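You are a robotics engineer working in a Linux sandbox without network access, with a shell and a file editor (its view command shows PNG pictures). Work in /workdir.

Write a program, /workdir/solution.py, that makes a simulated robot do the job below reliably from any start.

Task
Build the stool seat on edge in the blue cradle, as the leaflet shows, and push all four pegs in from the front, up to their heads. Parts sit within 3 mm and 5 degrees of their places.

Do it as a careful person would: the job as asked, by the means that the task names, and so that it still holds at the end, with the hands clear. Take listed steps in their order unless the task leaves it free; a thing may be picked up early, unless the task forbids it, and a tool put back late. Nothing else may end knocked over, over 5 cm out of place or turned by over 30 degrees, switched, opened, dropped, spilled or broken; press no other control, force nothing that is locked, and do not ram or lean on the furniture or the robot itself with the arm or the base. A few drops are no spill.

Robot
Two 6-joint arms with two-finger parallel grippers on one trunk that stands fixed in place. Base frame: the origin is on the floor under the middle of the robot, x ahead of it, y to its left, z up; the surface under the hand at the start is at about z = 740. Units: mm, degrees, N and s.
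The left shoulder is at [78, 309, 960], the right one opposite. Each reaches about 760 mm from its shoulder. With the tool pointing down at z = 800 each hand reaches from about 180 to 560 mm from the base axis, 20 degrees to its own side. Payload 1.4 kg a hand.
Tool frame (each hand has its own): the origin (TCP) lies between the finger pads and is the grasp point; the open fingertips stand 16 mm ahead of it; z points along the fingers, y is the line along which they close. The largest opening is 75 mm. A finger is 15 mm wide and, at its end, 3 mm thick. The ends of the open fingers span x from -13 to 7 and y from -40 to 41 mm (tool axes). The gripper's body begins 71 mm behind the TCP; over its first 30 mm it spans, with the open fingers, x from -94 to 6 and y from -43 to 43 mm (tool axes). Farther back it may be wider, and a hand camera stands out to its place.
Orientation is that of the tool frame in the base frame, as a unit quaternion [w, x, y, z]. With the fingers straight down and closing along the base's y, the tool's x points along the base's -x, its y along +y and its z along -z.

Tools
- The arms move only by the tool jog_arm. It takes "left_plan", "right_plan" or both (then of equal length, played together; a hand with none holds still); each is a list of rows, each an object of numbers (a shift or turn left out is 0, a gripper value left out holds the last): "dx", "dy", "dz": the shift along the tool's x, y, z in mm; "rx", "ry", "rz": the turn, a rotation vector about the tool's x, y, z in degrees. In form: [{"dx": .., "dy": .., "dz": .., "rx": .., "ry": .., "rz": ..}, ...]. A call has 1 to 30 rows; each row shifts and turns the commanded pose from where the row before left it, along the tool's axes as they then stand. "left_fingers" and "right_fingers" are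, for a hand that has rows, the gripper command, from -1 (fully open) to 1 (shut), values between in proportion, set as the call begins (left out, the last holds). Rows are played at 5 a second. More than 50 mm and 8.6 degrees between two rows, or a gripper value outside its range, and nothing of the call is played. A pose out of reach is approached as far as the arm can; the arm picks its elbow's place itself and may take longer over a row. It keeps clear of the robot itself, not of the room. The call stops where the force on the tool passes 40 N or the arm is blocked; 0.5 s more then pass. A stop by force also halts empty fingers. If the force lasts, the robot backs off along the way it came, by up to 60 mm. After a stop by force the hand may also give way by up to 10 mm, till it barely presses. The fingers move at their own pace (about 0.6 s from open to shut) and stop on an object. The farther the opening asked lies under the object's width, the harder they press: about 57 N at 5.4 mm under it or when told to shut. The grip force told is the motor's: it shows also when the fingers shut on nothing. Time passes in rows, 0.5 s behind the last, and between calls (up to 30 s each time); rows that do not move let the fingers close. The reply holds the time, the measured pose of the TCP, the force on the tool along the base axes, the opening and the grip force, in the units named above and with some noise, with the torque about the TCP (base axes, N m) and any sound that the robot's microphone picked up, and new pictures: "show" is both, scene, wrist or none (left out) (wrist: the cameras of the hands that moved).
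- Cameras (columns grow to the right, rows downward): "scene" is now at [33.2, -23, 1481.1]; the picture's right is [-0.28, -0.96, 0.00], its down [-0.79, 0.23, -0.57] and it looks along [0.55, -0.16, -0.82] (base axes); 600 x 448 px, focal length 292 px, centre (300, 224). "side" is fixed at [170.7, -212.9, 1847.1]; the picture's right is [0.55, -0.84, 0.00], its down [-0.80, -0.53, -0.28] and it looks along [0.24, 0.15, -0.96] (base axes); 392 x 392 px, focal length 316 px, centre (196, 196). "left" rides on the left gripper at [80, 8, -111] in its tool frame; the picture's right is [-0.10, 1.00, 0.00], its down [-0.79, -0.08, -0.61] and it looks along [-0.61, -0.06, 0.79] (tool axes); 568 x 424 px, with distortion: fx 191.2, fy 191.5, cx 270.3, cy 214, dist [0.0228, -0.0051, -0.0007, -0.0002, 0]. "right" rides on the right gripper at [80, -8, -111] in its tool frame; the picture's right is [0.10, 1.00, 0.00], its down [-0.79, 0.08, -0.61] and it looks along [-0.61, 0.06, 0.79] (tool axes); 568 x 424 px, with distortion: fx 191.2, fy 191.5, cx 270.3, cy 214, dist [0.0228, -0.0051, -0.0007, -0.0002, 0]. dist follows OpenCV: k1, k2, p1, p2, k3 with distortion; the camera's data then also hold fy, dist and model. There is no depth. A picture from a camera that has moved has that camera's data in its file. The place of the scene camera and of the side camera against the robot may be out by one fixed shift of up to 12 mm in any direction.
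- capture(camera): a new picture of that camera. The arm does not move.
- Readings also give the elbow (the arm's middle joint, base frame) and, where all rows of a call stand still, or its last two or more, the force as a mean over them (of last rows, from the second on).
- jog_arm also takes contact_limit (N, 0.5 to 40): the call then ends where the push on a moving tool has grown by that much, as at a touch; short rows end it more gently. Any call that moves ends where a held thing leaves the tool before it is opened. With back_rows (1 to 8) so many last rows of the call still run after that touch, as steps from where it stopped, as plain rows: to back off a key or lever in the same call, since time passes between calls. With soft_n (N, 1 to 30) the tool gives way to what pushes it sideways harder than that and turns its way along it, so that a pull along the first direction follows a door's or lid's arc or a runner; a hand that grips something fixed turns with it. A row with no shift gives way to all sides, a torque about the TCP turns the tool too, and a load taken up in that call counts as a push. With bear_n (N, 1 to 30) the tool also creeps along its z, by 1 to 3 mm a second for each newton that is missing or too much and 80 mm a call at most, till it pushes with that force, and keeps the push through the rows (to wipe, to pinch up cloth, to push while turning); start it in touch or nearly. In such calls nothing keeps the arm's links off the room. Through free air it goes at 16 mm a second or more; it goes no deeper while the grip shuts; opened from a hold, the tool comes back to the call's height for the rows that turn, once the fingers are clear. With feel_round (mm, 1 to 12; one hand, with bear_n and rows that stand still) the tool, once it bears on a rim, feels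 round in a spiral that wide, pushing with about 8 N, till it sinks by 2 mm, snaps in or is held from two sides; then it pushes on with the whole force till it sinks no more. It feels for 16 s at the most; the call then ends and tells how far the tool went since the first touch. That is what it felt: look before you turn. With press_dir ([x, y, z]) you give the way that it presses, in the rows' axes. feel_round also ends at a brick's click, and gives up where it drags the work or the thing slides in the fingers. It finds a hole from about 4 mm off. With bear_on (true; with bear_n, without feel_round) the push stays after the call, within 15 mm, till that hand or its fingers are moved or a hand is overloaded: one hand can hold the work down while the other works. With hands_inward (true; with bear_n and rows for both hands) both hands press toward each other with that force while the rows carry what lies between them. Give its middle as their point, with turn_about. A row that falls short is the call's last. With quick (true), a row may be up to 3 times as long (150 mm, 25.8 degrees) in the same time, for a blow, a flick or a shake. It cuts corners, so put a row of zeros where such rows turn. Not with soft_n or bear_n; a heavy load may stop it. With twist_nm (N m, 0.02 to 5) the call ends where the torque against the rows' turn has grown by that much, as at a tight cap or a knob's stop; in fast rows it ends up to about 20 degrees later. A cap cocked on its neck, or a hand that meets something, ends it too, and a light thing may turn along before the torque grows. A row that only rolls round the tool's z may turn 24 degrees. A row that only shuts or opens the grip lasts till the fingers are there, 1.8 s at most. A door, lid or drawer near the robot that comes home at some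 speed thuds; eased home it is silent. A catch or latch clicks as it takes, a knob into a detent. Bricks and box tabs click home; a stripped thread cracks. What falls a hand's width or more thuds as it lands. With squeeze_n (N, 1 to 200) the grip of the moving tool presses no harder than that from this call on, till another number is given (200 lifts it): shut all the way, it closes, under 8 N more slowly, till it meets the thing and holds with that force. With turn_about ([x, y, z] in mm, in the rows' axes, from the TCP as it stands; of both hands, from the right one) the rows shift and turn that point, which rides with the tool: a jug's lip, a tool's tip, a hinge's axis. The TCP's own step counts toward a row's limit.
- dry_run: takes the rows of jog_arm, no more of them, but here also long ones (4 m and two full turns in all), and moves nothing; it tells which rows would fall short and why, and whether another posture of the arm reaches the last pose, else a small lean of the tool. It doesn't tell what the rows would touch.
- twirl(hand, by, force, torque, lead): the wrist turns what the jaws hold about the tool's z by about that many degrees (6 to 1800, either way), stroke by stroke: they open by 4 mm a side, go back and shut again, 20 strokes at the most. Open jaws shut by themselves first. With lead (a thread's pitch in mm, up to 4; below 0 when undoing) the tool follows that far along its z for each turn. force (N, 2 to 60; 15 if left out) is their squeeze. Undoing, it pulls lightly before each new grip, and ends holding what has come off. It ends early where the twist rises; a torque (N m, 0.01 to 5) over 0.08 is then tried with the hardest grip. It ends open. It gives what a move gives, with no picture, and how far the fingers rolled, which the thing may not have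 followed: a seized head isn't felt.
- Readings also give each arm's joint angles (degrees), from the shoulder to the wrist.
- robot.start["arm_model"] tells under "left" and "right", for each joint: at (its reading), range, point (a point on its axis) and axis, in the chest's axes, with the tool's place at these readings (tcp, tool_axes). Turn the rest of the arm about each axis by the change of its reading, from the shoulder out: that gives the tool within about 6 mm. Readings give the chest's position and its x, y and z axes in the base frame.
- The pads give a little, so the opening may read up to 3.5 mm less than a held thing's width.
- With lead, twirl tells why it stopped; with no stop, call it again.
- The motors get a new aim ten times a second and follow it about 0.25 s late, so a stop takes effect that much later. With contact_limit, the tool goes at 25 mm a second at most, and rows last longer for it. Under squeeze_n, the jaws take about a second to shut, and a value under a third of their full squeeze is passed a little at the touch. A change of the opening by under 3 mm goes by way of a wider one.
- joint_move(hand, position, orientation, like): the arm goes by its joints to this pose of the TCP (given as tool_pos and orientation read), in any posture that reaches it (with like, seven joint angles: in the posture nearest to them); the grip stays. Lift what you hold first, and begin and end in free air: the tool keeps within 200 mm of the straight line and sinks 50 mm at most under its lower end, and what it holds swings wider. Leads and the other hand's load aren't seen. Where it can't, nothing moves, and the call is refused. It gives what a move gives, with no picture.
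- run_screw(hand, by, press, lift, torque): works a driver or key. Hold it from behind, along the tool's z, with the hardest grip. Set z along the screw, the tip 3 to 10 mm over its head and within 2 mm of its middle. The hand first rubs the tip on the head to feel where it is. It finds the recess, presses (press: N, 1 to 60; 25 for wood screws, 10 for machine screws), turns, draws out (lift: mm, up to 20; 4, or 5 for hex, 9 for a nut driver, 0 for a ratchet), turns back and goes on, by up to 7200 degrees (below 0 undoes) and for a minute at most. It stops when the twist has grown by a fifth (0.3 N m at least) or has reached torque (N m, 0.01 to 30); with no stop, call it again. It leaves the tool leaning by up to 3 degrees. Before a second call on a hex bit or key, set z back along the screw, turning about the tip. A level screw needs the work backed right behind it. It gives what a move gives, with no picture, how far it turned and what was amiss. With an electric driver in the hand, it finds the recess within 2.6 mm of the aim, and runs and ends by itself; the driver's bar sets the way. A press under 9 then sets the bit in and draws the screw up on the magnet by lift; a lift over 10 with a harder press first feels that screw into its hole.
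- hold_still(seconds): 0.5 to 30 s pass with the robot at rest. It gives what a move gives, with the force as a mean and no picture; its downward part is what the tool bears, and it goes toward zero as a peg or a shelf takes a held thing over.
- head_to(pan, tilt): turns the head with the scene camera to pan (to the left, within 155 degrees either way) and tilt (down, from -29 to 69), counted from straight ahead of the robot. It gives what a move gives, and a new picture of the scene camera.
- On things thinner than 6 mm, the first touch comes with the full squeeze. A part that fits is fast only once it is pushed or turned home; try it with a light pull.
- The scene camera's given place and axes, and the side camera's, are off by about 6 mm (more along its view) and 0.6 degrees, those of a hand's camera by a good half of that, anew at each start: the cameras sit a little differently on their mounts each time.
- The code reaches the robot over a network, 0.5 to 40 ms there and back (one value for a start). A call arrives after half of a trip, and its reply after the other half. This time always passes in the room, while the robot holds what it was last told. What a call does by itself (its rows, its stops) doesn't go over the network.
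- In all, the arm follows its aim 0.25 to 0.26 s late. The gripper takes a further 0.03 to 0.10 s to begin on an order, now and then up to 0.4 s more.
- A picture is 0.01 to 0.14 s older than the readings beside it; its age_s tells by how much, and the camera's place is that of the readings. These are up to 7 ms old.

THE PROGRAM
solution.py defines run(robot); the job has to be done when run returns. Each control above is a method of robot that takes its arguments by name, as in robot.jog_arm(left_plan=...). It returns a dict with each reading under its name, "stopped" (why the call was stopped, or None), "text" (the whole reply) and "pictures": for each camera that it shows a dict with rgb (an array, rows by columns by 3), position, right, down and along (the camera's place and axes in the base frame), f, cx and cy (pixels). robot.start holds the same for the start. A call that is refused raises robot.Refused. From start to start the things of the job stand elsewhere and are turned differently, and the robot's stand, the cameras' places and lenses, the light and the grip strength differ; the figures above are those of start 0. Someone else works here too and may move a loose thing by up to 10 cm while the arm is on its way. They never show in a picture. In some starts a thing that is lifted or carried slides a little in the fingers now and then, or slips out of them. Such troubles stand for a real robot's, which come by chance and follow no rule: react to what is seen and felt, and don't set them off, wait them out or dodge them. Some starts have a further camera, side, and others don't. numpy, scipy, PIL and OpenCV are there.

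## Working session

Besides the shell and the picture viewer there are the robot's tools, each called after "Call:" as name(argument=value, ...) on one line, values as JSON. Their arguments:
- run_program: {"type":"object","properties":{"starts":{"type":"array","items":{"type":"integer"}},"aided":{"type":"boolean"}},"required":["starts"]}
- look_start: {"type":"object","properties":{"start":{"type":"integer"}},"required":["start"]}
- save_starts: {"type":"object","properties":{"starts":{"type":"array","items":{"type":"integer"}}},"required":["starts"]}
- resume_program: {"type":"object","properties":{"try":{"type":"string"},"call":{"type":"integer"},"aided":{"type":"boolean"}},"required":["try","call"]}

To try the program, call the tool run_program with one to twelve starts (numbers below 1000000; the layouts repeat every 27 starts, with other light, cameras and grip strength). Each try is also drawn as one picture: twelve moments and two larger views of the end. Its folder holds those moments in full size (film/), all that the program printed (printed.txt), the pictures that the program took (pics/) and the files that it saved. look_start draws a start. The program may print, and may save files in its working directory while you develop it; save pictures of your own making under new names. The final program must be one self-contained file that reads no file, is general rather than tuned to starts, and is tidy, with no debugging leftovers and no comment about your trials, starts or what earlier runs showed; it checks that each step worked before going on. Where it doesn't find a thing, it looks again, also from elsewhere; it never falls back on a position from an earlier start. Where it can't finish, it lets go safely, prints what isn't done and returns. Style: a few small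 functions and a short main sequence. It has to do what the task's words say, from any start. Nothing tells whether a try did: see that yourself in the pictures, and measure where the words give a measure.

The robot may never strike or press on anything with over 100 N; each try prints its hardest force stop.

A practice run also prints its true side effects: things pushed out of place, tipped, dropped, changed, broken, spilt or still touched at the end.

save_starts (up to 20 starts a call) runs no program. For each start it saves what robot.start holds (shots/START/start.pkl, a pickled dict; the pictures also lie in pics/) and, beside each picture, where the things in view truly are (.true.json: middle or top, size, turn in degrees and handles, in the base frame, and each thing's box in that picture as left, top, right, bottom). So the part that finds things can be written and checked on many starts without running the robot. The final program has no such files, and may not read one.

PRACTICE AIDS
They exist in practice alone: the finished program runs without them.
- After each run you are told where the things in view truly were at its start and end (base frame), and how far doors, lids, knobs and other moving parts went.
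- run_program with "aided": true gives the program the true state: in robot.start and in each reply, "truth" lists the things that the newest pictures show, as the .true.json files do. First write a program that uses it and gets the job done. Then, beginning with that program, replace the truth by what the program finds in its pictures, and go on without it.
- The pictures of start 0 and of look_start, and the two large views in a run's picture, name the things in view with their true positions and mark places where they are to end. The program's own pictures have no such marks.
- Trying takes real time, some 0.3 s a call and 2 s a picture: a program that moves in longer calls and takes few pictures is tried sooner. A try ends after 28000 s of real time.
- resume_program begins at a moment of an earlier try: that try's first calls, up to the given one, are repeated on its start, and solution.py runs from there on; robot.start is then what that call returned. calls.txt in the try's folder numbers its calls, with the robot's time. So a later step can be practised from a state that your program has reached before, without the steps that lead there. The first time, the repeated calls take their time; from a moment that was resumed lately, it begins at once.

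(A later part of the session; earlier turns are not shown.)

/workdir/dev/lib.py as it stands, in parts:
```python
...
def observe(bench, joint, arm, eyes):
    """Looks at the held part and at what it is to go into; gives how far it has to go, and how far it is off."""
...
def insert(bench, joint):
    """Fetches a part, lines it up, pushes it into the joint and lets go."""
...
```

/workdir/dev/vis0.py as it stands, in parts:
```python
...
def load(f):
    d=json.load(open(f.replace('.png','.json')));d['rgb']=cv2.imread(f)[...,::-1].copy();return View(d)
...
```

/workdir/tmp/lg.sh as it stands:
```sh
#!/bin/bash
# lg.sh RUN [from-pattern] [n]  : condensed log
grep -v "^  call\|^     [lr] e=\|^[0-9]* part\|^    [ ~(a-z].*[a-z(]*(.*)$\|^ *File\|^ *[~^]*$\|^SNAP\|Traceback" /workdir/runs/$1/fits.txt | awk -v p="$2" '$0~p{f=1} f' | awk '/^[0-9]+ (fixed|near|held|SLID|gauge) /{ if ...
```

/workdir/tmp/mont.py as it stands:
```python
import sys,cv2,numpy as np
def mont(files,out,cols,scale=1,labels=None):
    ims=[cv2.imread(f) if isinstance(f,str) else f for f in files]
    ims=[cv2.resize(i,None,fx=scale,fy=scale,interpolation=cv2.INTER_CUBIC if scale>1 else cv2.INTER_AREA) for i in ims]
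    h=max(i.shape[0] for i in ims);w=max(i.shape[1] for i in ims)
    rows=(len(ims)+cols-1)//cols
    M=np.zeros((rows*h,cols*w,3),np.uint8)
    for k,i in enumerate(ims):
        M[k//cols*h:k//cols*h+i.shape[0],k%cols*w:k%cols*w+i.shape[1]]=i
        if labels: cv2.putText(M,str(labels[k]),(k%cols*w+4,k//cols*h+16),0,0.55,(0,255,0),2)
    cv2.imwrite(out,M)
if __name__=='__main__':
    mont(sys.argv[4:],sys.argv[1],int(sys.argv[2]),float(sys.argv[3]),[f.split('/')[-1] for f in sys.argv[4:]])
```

```bash
cd /workdir; bash tmp/lg.sh 042_start71 "## top rail" 40 330; grep -A12 "^!!" runs/042_start71/fits.txt | grep "line\|Setback" | head -12
```

```text
 |## top rail None |pick 2.7 right [ 556.8 -416.83 765.93] [ -0. -20. 3. -90.73 90.73 52.38]72 f0.00/0 |sight True 0.67 [ 552.85 -414.46 763.26] [0.99 0.48 0.58 0.79 0.5 0.09]
73 f0.00/0 |sight True 0.5 [ 553.15 -414.48 764.78] [0.76 0.41 0.25 0.17 0.11 0.07]
74 f0.00/0 |sight True 0.12 [ 551.99 -414.23 765.57] [0.74 0.51 0.4 0.12 0.2 0.21] |miss [-3. 2.7 2.3 -0.6 -0. 0.1]
75 f0.00/0 |sight True 0.14 [ 551.47 -414.27 765.82] [0.76 0.56 0.5 0.14 0.25 0.25] |miss [-1.5 2.3 -0.4 -0.3 -0.3 -0.2]
76 f0.00/0 h0.89/70 |picked [2. 0.1 0.2 0.3 0.5 0. ] |effort 0 False
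77 f0.71/441 n0.72/441 h0.83/195 | l [-6.7 -4.4 47.4 -0.9 0.7 -0.3] [48.8 7.3] sway [ 0.4 0.1 -0. 0.4]
78 f0.70/442 n0.73/441 h0.72/149 | l [ 2.2 0.8 34.3 -0.1 -1.6 0.8] [34.5 3.9] sway [0.5 0.2 0. 0.3]
79 f0.68/440 n0.71/440 h0.73/153 | l [ 0.7 0.1 30.2 0.1 -0. -0.5] [30.3 1.4] sway [ 0. -0.1 0.2 0.2]
80 f0.70/439 n0.75/440 h0.70/160 | l [-4.8 -0.7 29.5 0.7 -0.4 -1.6] [30.6 7.1] sway [ 1.4 0.2 -0.1 0.5] | push 30.6 1 aside 7.1 [0. 0. 0.] slat[ -9 84 144]0 rail[-13 12 269]1
81 f0.73/440 n0.74/438 h0.79/155 | l [ 2.7 2.3 34.4 -0.4 -1.9 0.7] [35.1 4.2] sway [ 0.1 0. -0.1 0.2]
82 f0.72/437 n0.74/437 h0.79/155 | l [ 0.9 -0.5 34.1 -0.2 -1.6 0.8] [34.5 2.6] sway [ 0.2 0.1 -0. 0.2]
83 f0.72/437 n0.73/437 h0.78/150 | l [ 2.6 -0.6 40.8 -0. -2.5 0.2] [40.9 3.5] sway [0.2 0.1 0.1 0.2]
84 f0.68/438 n0.71/438 h0.79/157 | l [-1.3 0.3 32.8 -0. -0.9 0.1] [32.9 1.2] sway [ 0.2 -0.1 0. 0.1]
85 f0.59/435 n0.75/437 h0.79/158 | l [-3.5 -1. 32.7 0.8 -2. -0.5] [33.9 3.8] sway [ 2.8 0.5 -0.1 0.8] | push 33.9 1 aside 3.8 [0. 0. 0.] slat[ -9 84 144]0 rail[-13 11 270]7
86 f0.72/435 n0.72/436 h0.77/153 | l [ 4.2 -0.7 35.8 -0.1 -1.3 0.2] [36. 4.9] sway [ 0.1 -0.1 -0. 0.1]
87 f0.71/435 n0.72/435 h0.77/156 | l [ 1.5 0.4 35.3 -0. -1.6 -0.3] [35.4 2.4] sway [ 0.1 -0. -0.1 0.1]
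88 f0.56/436 n0.74/434 h0.79/179 | l [-2.8 -0.3 34.4 1.2 -2.3 -0.7] [36.3 3.2] sway [ 3.5 0.7 -0.2 0.9] | push 36.3 1 aside 3.2 [1.6 0. 0. ] slat[ -9 84 144]0 rail[-13 13 271]10 |<run_path>.Setback: the right hand does not reach far enough |## top rail None |effort inf 3.0
89 f0.71/122 S0.22/95
90 f0.77/77 |sight False 0.0 [ 370.16 -71.2 1081.86] [5.83 5.83 3.26 1.71 1.71 2.94] |!! t recent call last): |<run_path>.Setback: the part is not where it was |## top rail None |effort inf 5.8
91 f0.67/506 h0.14/108
92 f0.66/436 |sight True 0.35 [433.78 7.04 973.86] [0.41 1.55 0.71 0.26 0.57 0.15]
93 f0.64/437 |sight False 0.01 [433.78 7.04 973.86] [0.41 1.55 0.71 0.26 0.57 0.15] |<run_path>.Setback: the part is not where it was |## top rail None |effort inf 5.9
94 f0.65/494 h0.18/85
95 f0.71/418 |sight True 0.4 [ 424.02 -57.02 1010.57] [0.44 1.51 0.54 0.26 0.58 0.14]
96 f0.71/463 |sight False 0.04 [ 424.02 -57.02 1010.57] [0.44 1.51 0.54 0.26 0.58 0.14] |<run_path>.Setback: the part is not where it was |## top rail None |effort inf 5.7
97 f0.79/436 h0.15/113
98 f0.65/360 |sight False 0.0 [404.16 -29.4 978.3 ] [5.83 5.83 3.26 1.71 1.71 2.94] |!! t recent call last): |<run_path>.Setback: the part is not where it was |## top rail None |effort inf 3.0
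99 f0.70/618 h0.17/109
100 f0.69/477 |sight False 0.0 [393.37 -42.55 963.63] [5.83 5.83 3.26 1.71 1.71 2.94] |!! t recent call last): |<run_path>.Setback: the part is not where it was |lay 30.17325968881683 [ 27.01 -307.72 30.38 0. 0. -63.46]
101 f0.45/583 h0.22/107

  File "solution.py", line 1557, in build
  File "solution.py", line 1472, in insert
    line_up(bench, joint, arm, eyes)
  File "solution.py", line 1418, in line_up
  File "solution.py", line 582, in settle
    start = self.line(shift(*-RUN_IN * way) @ goal)
  File "solution.py", line 569, in line
  File "solution.py", line 1557, in build
  File "solution.py", line 1462, in insert
  File "solution.py", line 1357, in fetch
  File "solution.py", line 1265, in hand_over
  File "solution.py", line 1202, in close_on
```

```bash
cd /workdir; cd runs/042_start71/ov; python3 /workdir/tmp/mont.py /workdir/tmp/m.png 2 0.5 079.jpg 080.jpg 085.jpg 088.jpg 089.jpg 091.jpg; cd /workdir;  awk '/^76 fixed/{f=1} f' runs/042_start71/fits.txt | grep "e=\|push" | head -24 | cut -c1-200
```

```text
     r e=[0.09 0.12 0.01 0.52 0.58 0.15] side=[ 1  1 -1  1 -1 -1] run=[25.5 30.7 68.9 92.3 71.5 76.9] -> [-1.2 -0.8 -2.7]
     l e=[-0.35  0.42  0.98 -0.78 -0.18 -0.01] side=[ 1  1 -1 -1  1  1] run=[94.  14.1  4.1 98.4 33.8 54.3] -> [ 1.   2.7 -8.1]
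     r e=[-0.03  0.3   0.48 -0.56 -0.03  0.17] side=[ 1 -1  1 -1 -1 -1] run=[0.8 0.8 5.2 4.5 0.8 0.8] -> [ 0.6  0.  -4.5]
     r e=[ 0.03  0.41  0.41 -0.72 -0.02  0.18] side=[ 1 -1  1 -1 -1 -1] run=[0.8 0.8 5.1 4.5 0.8 0.8] -> [ 1.   0.7 -4.8]
     r e=[ 0.05 -0.18 -1.11  0.44 -0.14 -0.27] side=[ 1 -1  1 -1 -1 -1] run=[0.8 1.1 7.9 7.  0.8 0.8] -> [1.5 1.1 7.4]
  push 30.6 1 aside 7.1 [0. 0. 0.] slat[ -9  84 144]0 rail[-13  12 269]1
     r e=[ 0.13  0.24 -0.04 -0.15  0.16  0.2 ] side=[ 1 -1  1 -1 -1 -1] run=[0.8 1.2 6.2 5.  0.8 3.1] -> [ 0.2  1.  -1.9]
     r e=[-0.09  0.28 -0.19  0.63  0.06 -0.47] side=[ 1 -1  1 -1 -1 -1] run=[0.8 1.1 6.1 4.9 0.8 0.8] -> [-0.4 -1.2 -2. ]
     r e=[-0.12  0.04 -0.98  0.59  0.03  0.08] side=[ 1 -1  1 -1 -1 -1] run=[0.8 1.2 6.1 5.  0.8 0.8] -> [ 1.2 -0.9  4.3]
     r e=[ 0.06 -0.1   0.74 -0.3  -0.09 -0.2 ] side=[ 1 -1  1 -1 -1 -1] run=[0.8 1.3 6.4 5.1 0.8 0.8] -> [-1.3  0.3 -2.6]
     r e=[-0.05 -0.67 -0.79  0.04 -0.18 -0.29] side=[ 1 -1  1 -1 -1 -1] run=[ 0.8  2.1 10.1  8.   0.8  0.8] -> [1.7 0.3 9.9]
  push 33.9 1 aside 3.8 [0. 0. 0.] slat[ -9  84 144]0 rail[-13  11 270]7
     r e=[ 0.06  0.38 -0.77  0.54  0.01 -0.03] side=[ 1 -1  1 -1 -1 -1] run=[0.8 2.5 8.7 6.3 0.8 0.8] -> [0.1 0.6 0.3]
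     r e=[ 0.01 -0.01  0.2  -0.42  0.17  0.13] side=[ 1 -1  1 -1 -1 -1] run=[0.8 2.3 8.4 6.1 0.8 0.8] -> [ 1.  0. -1.]
     r e=[-0.02 -1.19 -0.24 -0.63 -0.39  0.16] side=[ 1 -1  1 -1 -1 -1] run=[ 0.8  4.6 15.1 10.5  0.8  0.8] -> [ 1.2  0.9 12.3]
  push 36.3 1 aside 3.2 [1.6 0.  0. ] slat[ -9  84 144]0 rail[-13  13 271]10
     r e=[-0.05 -0.33  0.47 -1.46 -0.29 -0.49] side=[ 1  1 -1  1 -1 -1] run=[ 0.   5.8 19.  13.2  0.   0. ] -> [3.7 1.2 2.1]
     l e=[-0.45  0.34  0.76  0.01 -0.85 -0.27] side=[-1  1 -1  1 -1 -1] run=[ 93.8  19.6  28.2 101.3  32.9  54.5] -> [-2.1 -2.1 -4.6]
     r e=[ 0.02 -1.13  0.35  0.37  0.29  0.18] side=[ 1 -1  1 -1  1  1] run=[ 11.9  78.5 105.9  78.8  29.6  11.1] -> [-2.8 -2.3  2.3]
     l e=[-0.   -0.06  0.6  -0.47  0.12 -0.13] side=[-1  1  1 -1  1  1] run=[ 0.3 19.3 15.7 49.9  1.4 13.4] -> [ 0.2  0.3 -2.7]
     l e=[ 0.15  0.63  0.22  0.44 -0.64  0.04] side=[-1  1  1  1  1  1] run=[80.9 36.5  1.  50.2 39.7 55.2] -> [-0.3 -3.4 -3.4]
     r e=[-0.08  0.83 -0.1   0.71 -0.52 -0.37] side=[ 1  1 -1 -1 -1  1] run=[ 3.  33.   6.2 23.8  2.4 22.5] -> [-1.4 -0.2 -7.5]
     l e=[ 0.1  -0.22 -0.5   0.59  1.21 -0.45] side=[-1  1  1 -1 -1  1] run=[ 6.5 10.2  7.  21.6 37.9 12. ] -> [0.9 2.5 2.3]
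     l e=[-0.01 -0.17 -0.1   0.38  0.33  0.07] side=[ 1  1  1 -1  1  1] run=[4.5 7.3 1.8 7.5 0.8 5.8] -> [-0.5  1.3  0.9]
```

View /workdir/tmp/m.png

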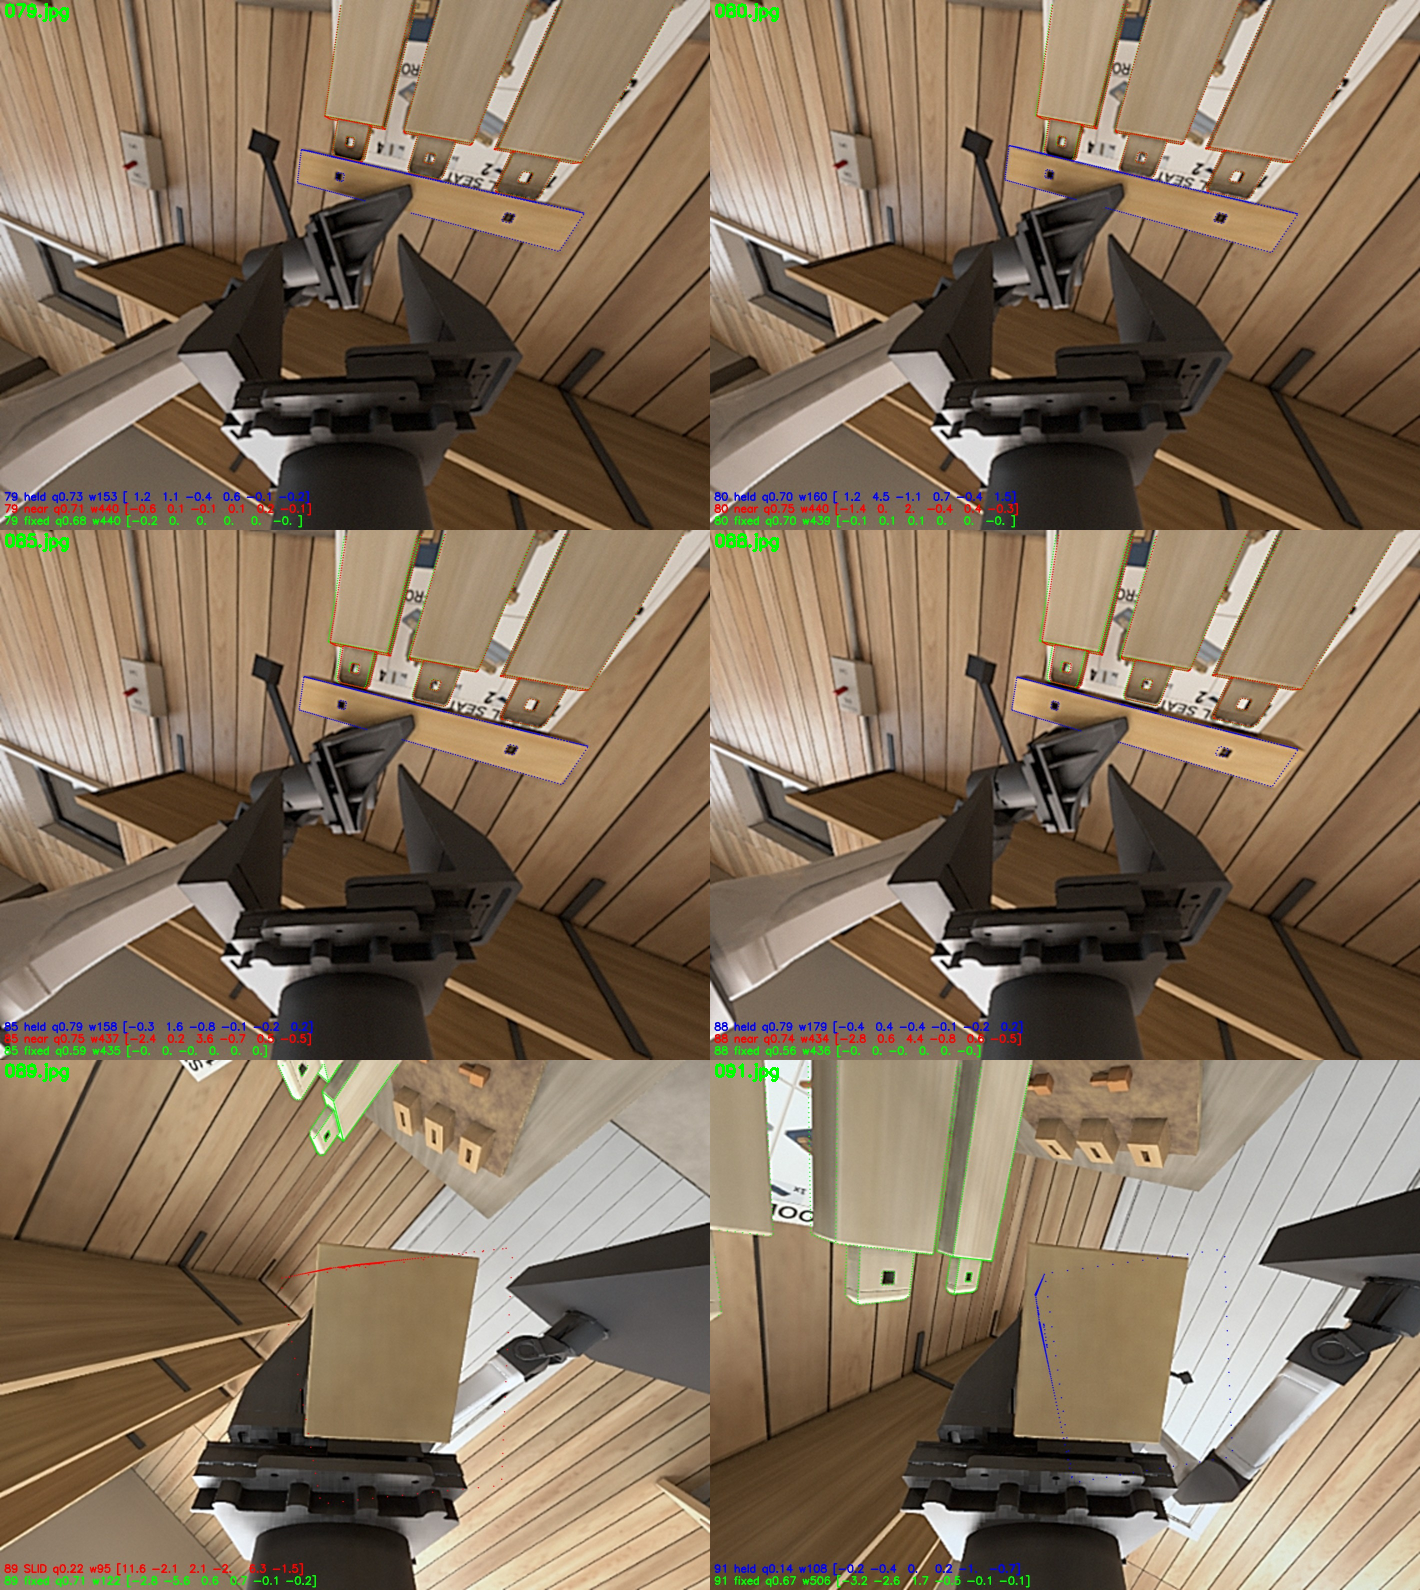

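```bash
cd /workdir; cat > tmp/ev.py <<'E'
"""estimate vs truth in observe(): parse fits.txt"""
import sys,re,glob,pickle,numpy as np
np.set_printoptions(suppress=True,precision=1,linewidth=200)
def loadall(f):
    f=open(f,'rb');o=[]
    try:
        while 1:o.append(pickle.load(f))
    except Exception: return o
def rows(run):
    V={r['n']:r for r in loadall(f'/workdir/runs/{run}/views.pkl') for r in [dict(n=r['n'],truth=r['truth'])]}
    j=None;n=None
    for l in open(f'/workdir/runs/{run}/fits.txt'):
        if l.startswith('## '): j=re.sub(r' (None|[-0-9.]+)$','',l[3:].strip())
        m=re.match(r'(\d+) (held|SLID)',l)
        if m: n=int(m.group(1))
        m=re.match(r' +([lr]) \[([^]]*)\] \[',l)
        if m: yield j,n,m.group(1),np.array(m.group(2).split(),float),V[n]['truth']
if __name__=='__main__':
  for d in sorted(glob.glob('/workdir/runs/032_*')+glob.glob('/workdir/runs/042_*')):
    run=d.split('/')[-1];out=[]
    for j,n,eye,est,truth in rows(run):
        if j!='top rail': continue
        S=np.array([c for k,c,_,_ in truth if 'slat' in k]);R=[(np.array(c),t) for k,c,_,t in truth if 'rail' in k and c[2]>950]
        if len(S)<3 or not R: continue
        rel=R[0][0]-S.mean(0)-(0,0,95);t=R[0][1]
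        if est[2]>25: out.append(f'{eye}{(est[:3]-rel).round(1)}t{min(t,180-t)}/{np.hypot(*est[3:5]):.0f}'.replace('  ',' ').replace('[ ','['))
    print(run[4:],' '.join(out[:9]))
E
python3 tmp/ev.py
```

```text
Traceback (most recent call last):
  File "/workdir/tmp/ev.py", line 21, in <module>
    for j,n,eye,est,truth in rows(run):
                             ~~~~^^^^^
  File "/workdir/tmp/ev.py", line 10, in rows
    V={r['n']:r for r in loadall(f'/workdir/runs/{run}/views.pkl') for r in [dict(n=r['n'],truth=r['truth'])]}
                         ~~~~~~~^^^^^^^^^^^^^^^^^^^^^^^^^^^^^^^^^^
  File "/workdir/tmp/ev.py", line 5, in loadall
    f=open(f,'rb');o=[]
FileNotFoundError: [Errno 2] No such file or directory: '/workdir/runs/032_start54/views.pkl'
```

```bash
cd /workdir; ls -la runs/*/views.pkl | awk '{print $5,$9}'; df -h . | tail -1; ls runs/042_start64 | head -50 | tr '\n' ' '; ls runs/042_start64/ov | wc -l; du -sh runs/042_start6*
```

```text
698776 runs/011_start1/views.pkl
14191186 runs/012_start1/views.pkl
4549012 runs/013_start1/views.pkl
4181974 runs/014_start1/views.pkl
10881522 runs/015_start1/views.pkl
3246574 runs/016_start1/views.pkl
1368462 runs/017_start1/views.pkl
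6927932 runs/018_start1/views.pkl
9140119 runs/019_start1/views.pkl
3357665 runs/020_start3/views.pkl
3603100 runs/021_start0/views.pkl
3743848 runs/021_start10/views.pkl
3817091 runs/021_start13/views.pkl
3525611 runs/021_start15/views.pkl
3658884 runs/021_start19/views.pkl
3646668 runs/021_start2/views.pkl
3591127 runs/021_start21/views.pkl
3571083 runs/021_start22/views.pkl
3641647 runs/021_start4/views.pkl
3723804 runs/021_start7/views.pkl
38231859 runs/022_start0/views.pkl
36408480 runs/024_start0/views.pkl
28076357 runs/024_start15/views.pkl
21631386 runs/024_start2/views.pkl
30751824 runs/024_start20/views.pkl
40734431 runs/024_start6/views.pkl
24362943 runs/024_start9/views.pkl
4734603 runs/026_start1/views.pkl
4324949 runs/030_start27/views.pkl
4211549 runs/030_start28/views.pkl
4171017 runs/030_start29/views.pkl
3463441 runs/030_start30/views.pkl
4315466 runs/030_start31/views.pkl
4316939 runs/030_start32/views.pkl
4434945 runs/030_start33/views.pkl
4326957 runs/030_start34/views.pkl
4291879 runs/030_start35/views.pkl
4473975 runs/030_start36/views.pkl
4264909 runs/030_start37/views.pkl
4159732 runs/030_start38/views.pkl
4749705 runs/031_start39/views.pkl
4883128 runs/031_start41/views.pkl
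4963857 runs/031_start42/views.pkl
4965551 runs/031_start43/views.pkl
4919896 runs/031_start44/views.pkl
5042179 runs/031_start45/views.pkl
4891830 runs/031_start47/views.pkl
4865437 runs/031_start48/views.pkl
4860194 runs/031_start50/views.pkl
4880573 runs/031_start51/views.pkl
4728373 runs/031_start53/views.pkl
4978840 runs/031_start56/views.pkl
37908743 runs/032_start58/views.pkl
1784415 runs/035_start0/views.pkl
356326 runs/040_start58/views.pkl
75992680 runs/042_start64/views.pkl
61229623 runs/042_start65/views.pkl
80671834 runs/042_start66/views.pkl
67282240 runs/042_start67/views.pkl
80116512 runs/042_start68/views.pkl
67053391 runs/042_start69/views.pkl
64325620 runs/042_start70/views.pkl
35308677 runs/042_start71/views.pkl
/dev/vda        252G  4.7G   77G   6% /
calls.txt film film.png fits.txt joints.pkl ov pics printed.txt snap_125.pkl snap_129.pkl snap_153.pkl snap_205.pkl snap_242.pkl snap_288.pkl snap_331.pkl snap_34.pkl snap_346.pkl snap_377.pkl snap_390.pkl snap_417.pkl snap_432.pkl snap_454.pkl snap_518.pkl snap_67.pkl snap_71.pkl solution.py views.pkl 214
197M	runs/042_start64
159M	runs/042_start65
208M	runs/042_start66
172M	runs/042_start67
208M	runs/042_start68
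172M	runs/042_start69
```

```bash
cd /workdir; sed -i "s#glob.glob('/workdir/runs/032_\*')+##" tmp/ev.py; python3 tmp/ev.py; for s in 64 65 66 67 68 69 70 71; do grep "^##\|  gauge\|  push\|Setback: " runs/042_start$s/fits.txt | sed -E 's/  +/ /g' | awk -v d=$s '/^##/{if(s~/None/)print d,s; s=$0; next} /push/{s=s" "$2"/"$5; next} /gauge/{s=s" G"$3; next} {s=s" !"substr($0,21,30)} END{if(s~/None/)print d,s}' | sed -E 's/## //; s/ None//; s/([a-z])[a-z]* peg of the ([a-z])[a-z]* rail/\1p\2/' ; done | grep -v "bottom rail" | cut -c1-190
```

```text
start64 r[0.9 -0.4 0.5]t0/0 r[0. -0.1 0.1]t1/1 r[-1.8 0.6 -0.5]t1/1 r[0.2 -0.4 -0.5]t1/1 r[0.3 0.1 -0.2]t2/1
start65 r[1.1 -4.5 -0.6]t1/1 r[0.4 -0.2 0.2]t1/0 r[0.6 -0.4 -0.3]t1/1
start66 r[0.7 -0.4 0.2]t1/0 r[1.2 -0.2 -0.3]t0/0 r[0.4 -0.2 -0.2]t1/1
start67 l[6. 0.4 1.3]t2/3 l[2.4 -0.4 -0.3]t1/1
start68 r[5.2 -1.2 1.3]t1/2 r[0.7 0.5 -0.1]t2/1 r[0.1 0.6 0.3]t2/1 r[-0.1 1.1 -0.1]t1/1
start69 r[1.3 0.3 0. ]t2/2 r[0.6 0.3 -0.8]t1/0 r[1.2 0.1 -0.6]t1/0 r[0.3 0.5 -0.4]t2/1 r[-0.6 -0.2 -0.4]t3/2 r[1.2 -0.3 0.3]t1/1 r[1.4 -0.1 -0.6]t0/0 r[0.7 -0.4 0. ]t2/1 r[-1.7 0.1 -0.3]t4/3
start70 r[0.  0.4 -0.9]t1/1 r[-0.5 0.4 -0.2]t1/1
start71 l[4.3 -0.7 0.4]t1/1 l[5.2 1.5 1.3]t0/2 l[4.7 0.8 0.2]t2/0 l[-0.8 -0.7 -0.5]t1/1 l[1.7 -0.  0.4]t1/2 l[3.9 1.2 1.1]t3/2 l[5.6 1.1 1.8]t5/2 l[4.7 1. 1.8]t7/1 l[0.8 0. 1.7]t7/2
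64 left slat !the part is not where it was
64 left slat 23.4/0.5 15.6/0.5 11.1/0.7 G1.8
64 middle slat !the part is not where it was
64 middle slat !the part is not where it was
64 middle slat 26.6/1.1 6.0/0.8 G1.9
64 right slat 20.9/0.6 14.2/0.5 13.5/0.3 G1.9
64 top rail 29.3/4.4 15.5/0.4 3.9/1.5 G0.0
64 lpt 22.6/2.2 22.8/2.1 16.2/0.8 9.4/0.9 5.8/0.3
64 rpt 16.8/0.4 10.4/1.2 4.3/1.7
64 lpb 17.1/0.8 7.8/0.7
64 rpb !no such part is within reach
64 rpb !no such part is within reach
64 rpb 20.3/0.6 12.5/0.7 5.0/0.7
65 left slat 24.3/0.7 16.8/0.5 10.4/0.5 G-0.8
65 middle slat 20.7/0.4 11.7/0.6 G1.6
65 right slat 27.5/2.1 23.4/1.3 27.0/0.7 11.2/2.0 G-0.2
65 top rail 21.9/0.4 13.6/0.9 G-0.9
65 lpt 17.0/1.0 14.0/1.0 1.6/0.6
65 rpt 18.2/1.3 11.6/0.9 5.2/0.6
65 lpb !the part is not where it was
65 lpb 16.9/0.6 8.8/0.3 3.9/0.5
65 rpb 15.8/0.3 7.5/0.3
66 left slat 20.1/0.6 13.5/0.8 G-0.0
66 middle slat 26.7/0.5 11.6/0.9 G0.2
66 right slat 30.0/4.4 29.4/2.4 29.6/5.3 29.5/3.1 29.5/3.2 28.3/1.5 5.0/1.3 G0.8
66 top rail 30.1/1.0 17.7/2.0 11.3/0.7 G-0.0
66 lpt 23.5/3.1 23.5/2.0 7.9/1.2
66 rpt 17.4/1.0 15.0/0.3 6.1/0.3
66 lpb 22.9/3.5 23.5/5.4 23.5/1.5 23.7/1.3 23.5/5.0 23.0/1.9 23.8/6.1 23.2/6.5 !the part did not go in
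66 lpb 22.7/6.2 23.3/4.8 17.4/1.6 9.3/0.8 4.6/1.3
66 rpb 15.3/0.7 7.7/0.5
67 left slat 21.6/0.4 14.0/0.9 9.8/0.6 G1.9
67 middle slat 27.7/0.7 11.0/0.8 G-0.3
67 right slat 22.1/0.2 12.7/0.3 G2.1
67 top rail !the right arm stopped: stopped
67 top rail 19.0/1.4 8.2/0.9 G-0.2
67 lpt !the right arm stopped: stopped
67 lpt 17.1/0.1 10.1/0.3 6.1/0.2
67 rpt 22.7/1.9 21.8/2.0 14.6/0.8 8.3/0.5 1.9/0.4
67 lpb 20.2/0.5 13.3/0.4 4.8/0.9
67 rpb 17.5/0.6 9.0/0.5 4.6/0.5
68 left slat 22.5/0.4 14.3/0.4 10.6/0.4 G1.4
68 middle slat !the left arm stopped: out of r
68 middle slat 30.1/8.4 15.1/0.8 2.5/0.9 G0.1
68 right slat 21.5/0.5 12.7/0.6 G2.0
68 top rail 18.1/0.4 7.4/1.5 G0.4
68 lpt 15.4/0.5 14.3/0.5 13.6/0.1 13.5/0.2 13.0/0.4 22.1/1.5 21.2/1.4 23.6/5.2 22.9/5.3 25.5/2.5 23.2/1.7 22.4/6.8 !the part did not go in
68 lpt 15.7/0.4 7.0/1.3
68 rpt 17.7/0.7 12.0/0.8 5.5/0.3
68 lpb 16.8/0.7 10.6/0.8 4.8/0.6
68 rpb 22.9/2.3 16.4/0.4 9.1/0.4 4.3/0.2
69 left slat 21.7/0.2 13.2/1.4 G1.1
69 middle slat 23.0/0.7 14.0/0.5 G-0.1
69 right slat 28.1/1.0 12.6/0.5 G-0.7
69 top rail !the left arm stopped: out of r
69 top rail !the left arm stopped: out of r
69 top rail 28.7/0.9 28.7/2.3 29.3/0.8 29.3/1.6 20.0/0.5 12.5/0.6 G0.1
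69 lpt 23.5/2.9 20.8/0.7 8.7/0.2 2.5/0.5
69 rpt 15.8/0.2 7.7/0.4
69 lpb 21.1/0.4 10.5/0.7 4.7/0.2
69 rpb 14.7/0.8 6.3/1.4
70 left slat 22.3/0.4 14.3/0.4 10.1/0.8 G1.6
70 middle slat 20.7/0.7 12.4/1.1 G-0.6
70 right slat 28.3/1.8 27.6/0.7 -0.0/0.9 G1.7
70 top rail !the left arm stopped: out of r
70 top rail 13.9/1.9 G-0.2
70 lpt 14.9/0.8 8.3/0.5 4.3/0.5
70 rpt 21.7/1.4 7.1/0.8
70 lpb 22.9/4.1 22.7/1.7 22.5/2.0 16.6/1.5 9.4/1.4 4.6/0.9
70 rpb 21.8/0.5 10.8/0.9 4.8/0.7
71 left slat 21.7/0.3 12.6/0.4 G1.7
71 middle slat 24.7/0.2 17.6/0.6 9.6/0.8 G-0.6
71 right slat 27.4/0.8 10.8/1.0 G0.2
71 top rail 30.6/7.1 33.9/3.8 36.3/3.2 !the right hand does not reach 
71 top rail !the part is not where it was
71 top rail !the part is not where it was
71 top rail !the part is not where it was
71 top rail !the part is not where it was
71 top rail !the part is not where it was
```

```bash
cd /workdir; python3 - <<'E'
import cv2,numpy as np
ims=[cv2.imread(f'runs/042_start71/ov/{n:03d}.jpg')[200:540,560:1220] for n in (78,79,80,83)]
ims=[cv2.resize(i,None,fx=1.25,fy=1.25,interpolation=cv2.INTER_CUBIC) for i in ims]
cv2.imwrite('tmp/m.png',np.vstack([np.hstack(ims[:2]),np.hstack(ims[2:])]))
E
grep "^7[789] \|^8[0-3] " runs/042_start71/fits.txt
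```

```text
77 fixed q0.71 w441 [-3.3  0.   2.3  0.2 -0.2  0. ]
77 near q0.72 w441 [-0.9  0.4  0.4  0.1  0.4 -0.1]
77 held q0.83 w195 [ 2.2  4.8 -2.6 -0.1  0.2  0.5]
78 fixed q0.70 w442 [-0.2  0.2  0.1  0.   0.1 -0. ]
78 near q0.73 w441 [-1.   0.5  0.4  0.1  0.3 -0.1]
78 held q0.72 w149 [-3.1 -1.7 -0.6  0.1  0.1 -2.2]
79 fixed q0.68 w440 [-0.2  0.   0.   0.   0.  -0. ]
79 near q0.71 w440 [-0.6  0.1 -0.1  0.1  0.2 -0.1]
79 held q0.73 w153 [ 1.2  1.1 -0.4  0.6 -0.1 -0.2]
80 fixed q0.70 w439 [-0.1  0.1  0.1  0.   0.  -0. ]
80 near q0.75 w440 [-1.4  0.   2.  -0.4  0.4 -0.3]
80 held q0.70 w160 [ 1.2  4.5 -1.1  0.7 -0.4  1.5]
81 fixed q0.73 w440 [-0.1  0.   0.  -0.   0.  -0. ]
81 near q0.74 w438 [-0.3  0.1  0.2 -0.   0.2 -0. ]
81 held q0.79 w155 [-1.3 -0.8  0.6  0.9  0.3 -2.3]
82 fixed q0.72 w437 [-0.  0.  0. -0.  0.  0.]
82 near q0.74 w437 [-0.4  0.1  0.3 -0.   0.2 -0. ]
82 held q0.79 w155 [-1.  -1.5  0.4  0.3  0.1 -2. ]
83 fixed q0.72 w437 [-0.  0.  0. -0.  0. -0.]
83 near q0.73 w437 [-0.5  0.1  0.3 -0.   0.2 -0.1]
83 held q0.78 w150 [-1.  -1.3 -0.3  0.8  0.2 -2.1]
```

View /workdir/tmp/m.png

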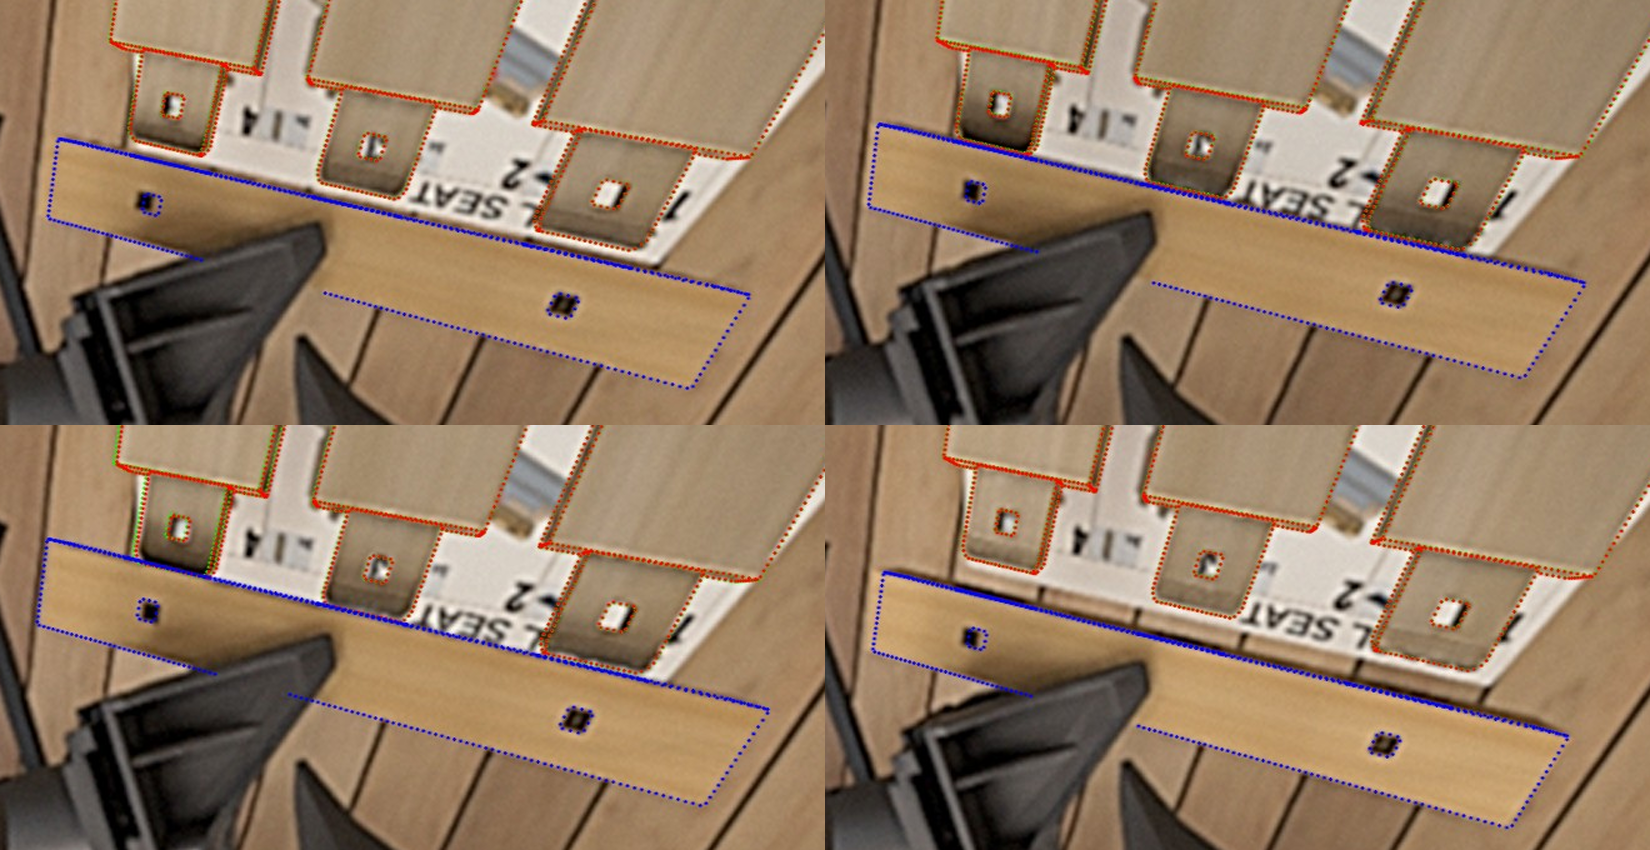

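```bash
cd /workdir; python3 - <<'E'
import sys;sys.path.insert(0,'tmp')
from ev import *
import cv2
ims=[]
for s in (64,65,66,67,68,69):
    R=[(n,est) for j,n,eye,est,t in rows(f'042_start{s}') if j=='top rail']
    n=[n for n,e in R if e[2]>30][1];print(s,n)
    ims.append(cv2.resize(cv2.imread(f'runs/042_start{s}/ov/{n:03d}.jpg'),None,fx=.5,fy=.5,interpolation=cv2.INTER_AREA))
cv2.imwrite('tmp/m.png',np.vstack([np.hstack(ims[i:i+2]) for i in (0,2,4)]))
E
```

```text
Traceback (most recent call last):
  File "<stdin>", line 7, in <module>
IndexError: list index out of range
```

View /workdir/tmp/m.png

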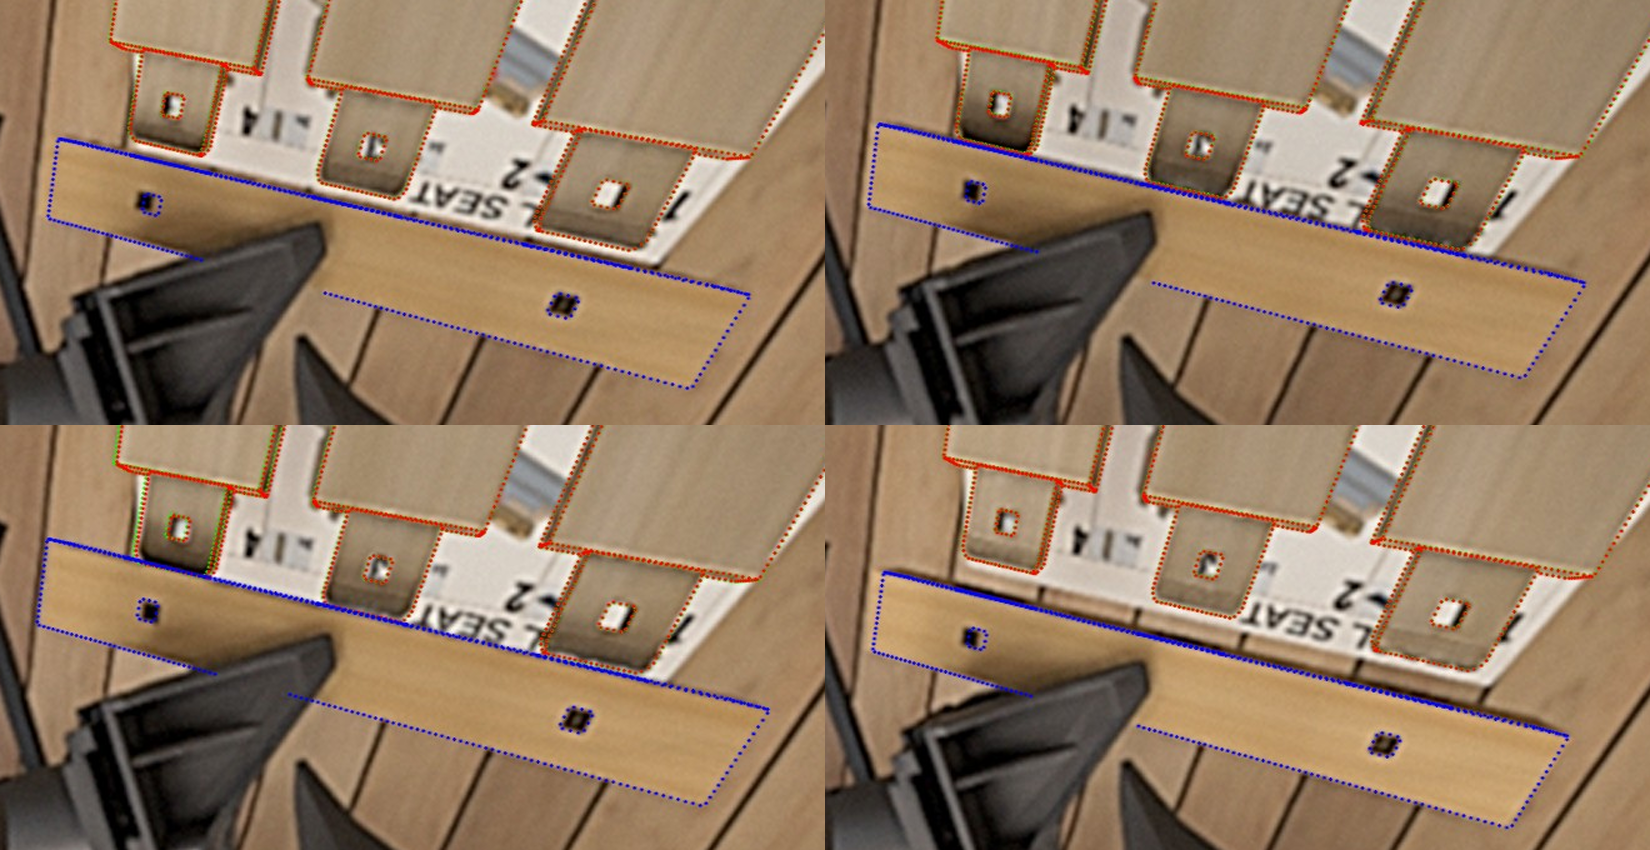

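```bash
cd /workdir; python3 - <<'E'
import sys;sys.path.insert(0,'tmp')
from ev import *
import cv2
ims=[]
for s in (64,65,66,67,68,69):
    R=[(n,est) for j,n,eye,est,t in rows(f'042_start{s}') if j=='top rail']
    n=R[1][0];print(s,n,[e[2] for n,e in R])
    ims.append(cv2.resize(cv2.imread(f'runs/042_start{s}/ov/{n:03d}.jpg'),None,fx=.5,fy=.5,interpolation=cv2.INTER_AREA))
cv2.imwrite('tmp/m.png',np.vstack([np.hstack(ims[i:i+2]) for i in (0,2,4)]))
E
```

```text
64 108 [np.float64(58.5), np.float64(29.1), np.float64(27.5), np.float64(28.5), np.float64(25.8), np.float64(14.7), np.float64(3.6)]
65 86 [np.float64(55.4), np.float64(30.2), np.float64(33.7), np.float64(21.8), np.float64(13.5)]
66 93 [np.float64(53.2), np.float64(34.7), np.float64(28.8), np.float64(15.5), np.float64(11.0)]
67 85 [np.float64(32.3), np.float64(32.7), np.float64(18.9), np.float64(7.7)]
68 94 [np.float64(55.3), np.float64(30.9), np.float64(29.3), np.float64(29.9), np.float64(17.6), np.float64(6.5)]
69 87 [np.float64(49.0), np.float64(29.2), np.float64(30.4), np.float64(28.6), np.float64(28.6), np.float64(41.3), np.float64(30.4), np.float64(29.0), np.float64(28.7), np.float64(36.8), np.float64(35.1), np.float64(20.0), np.float64(12.3)]
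```

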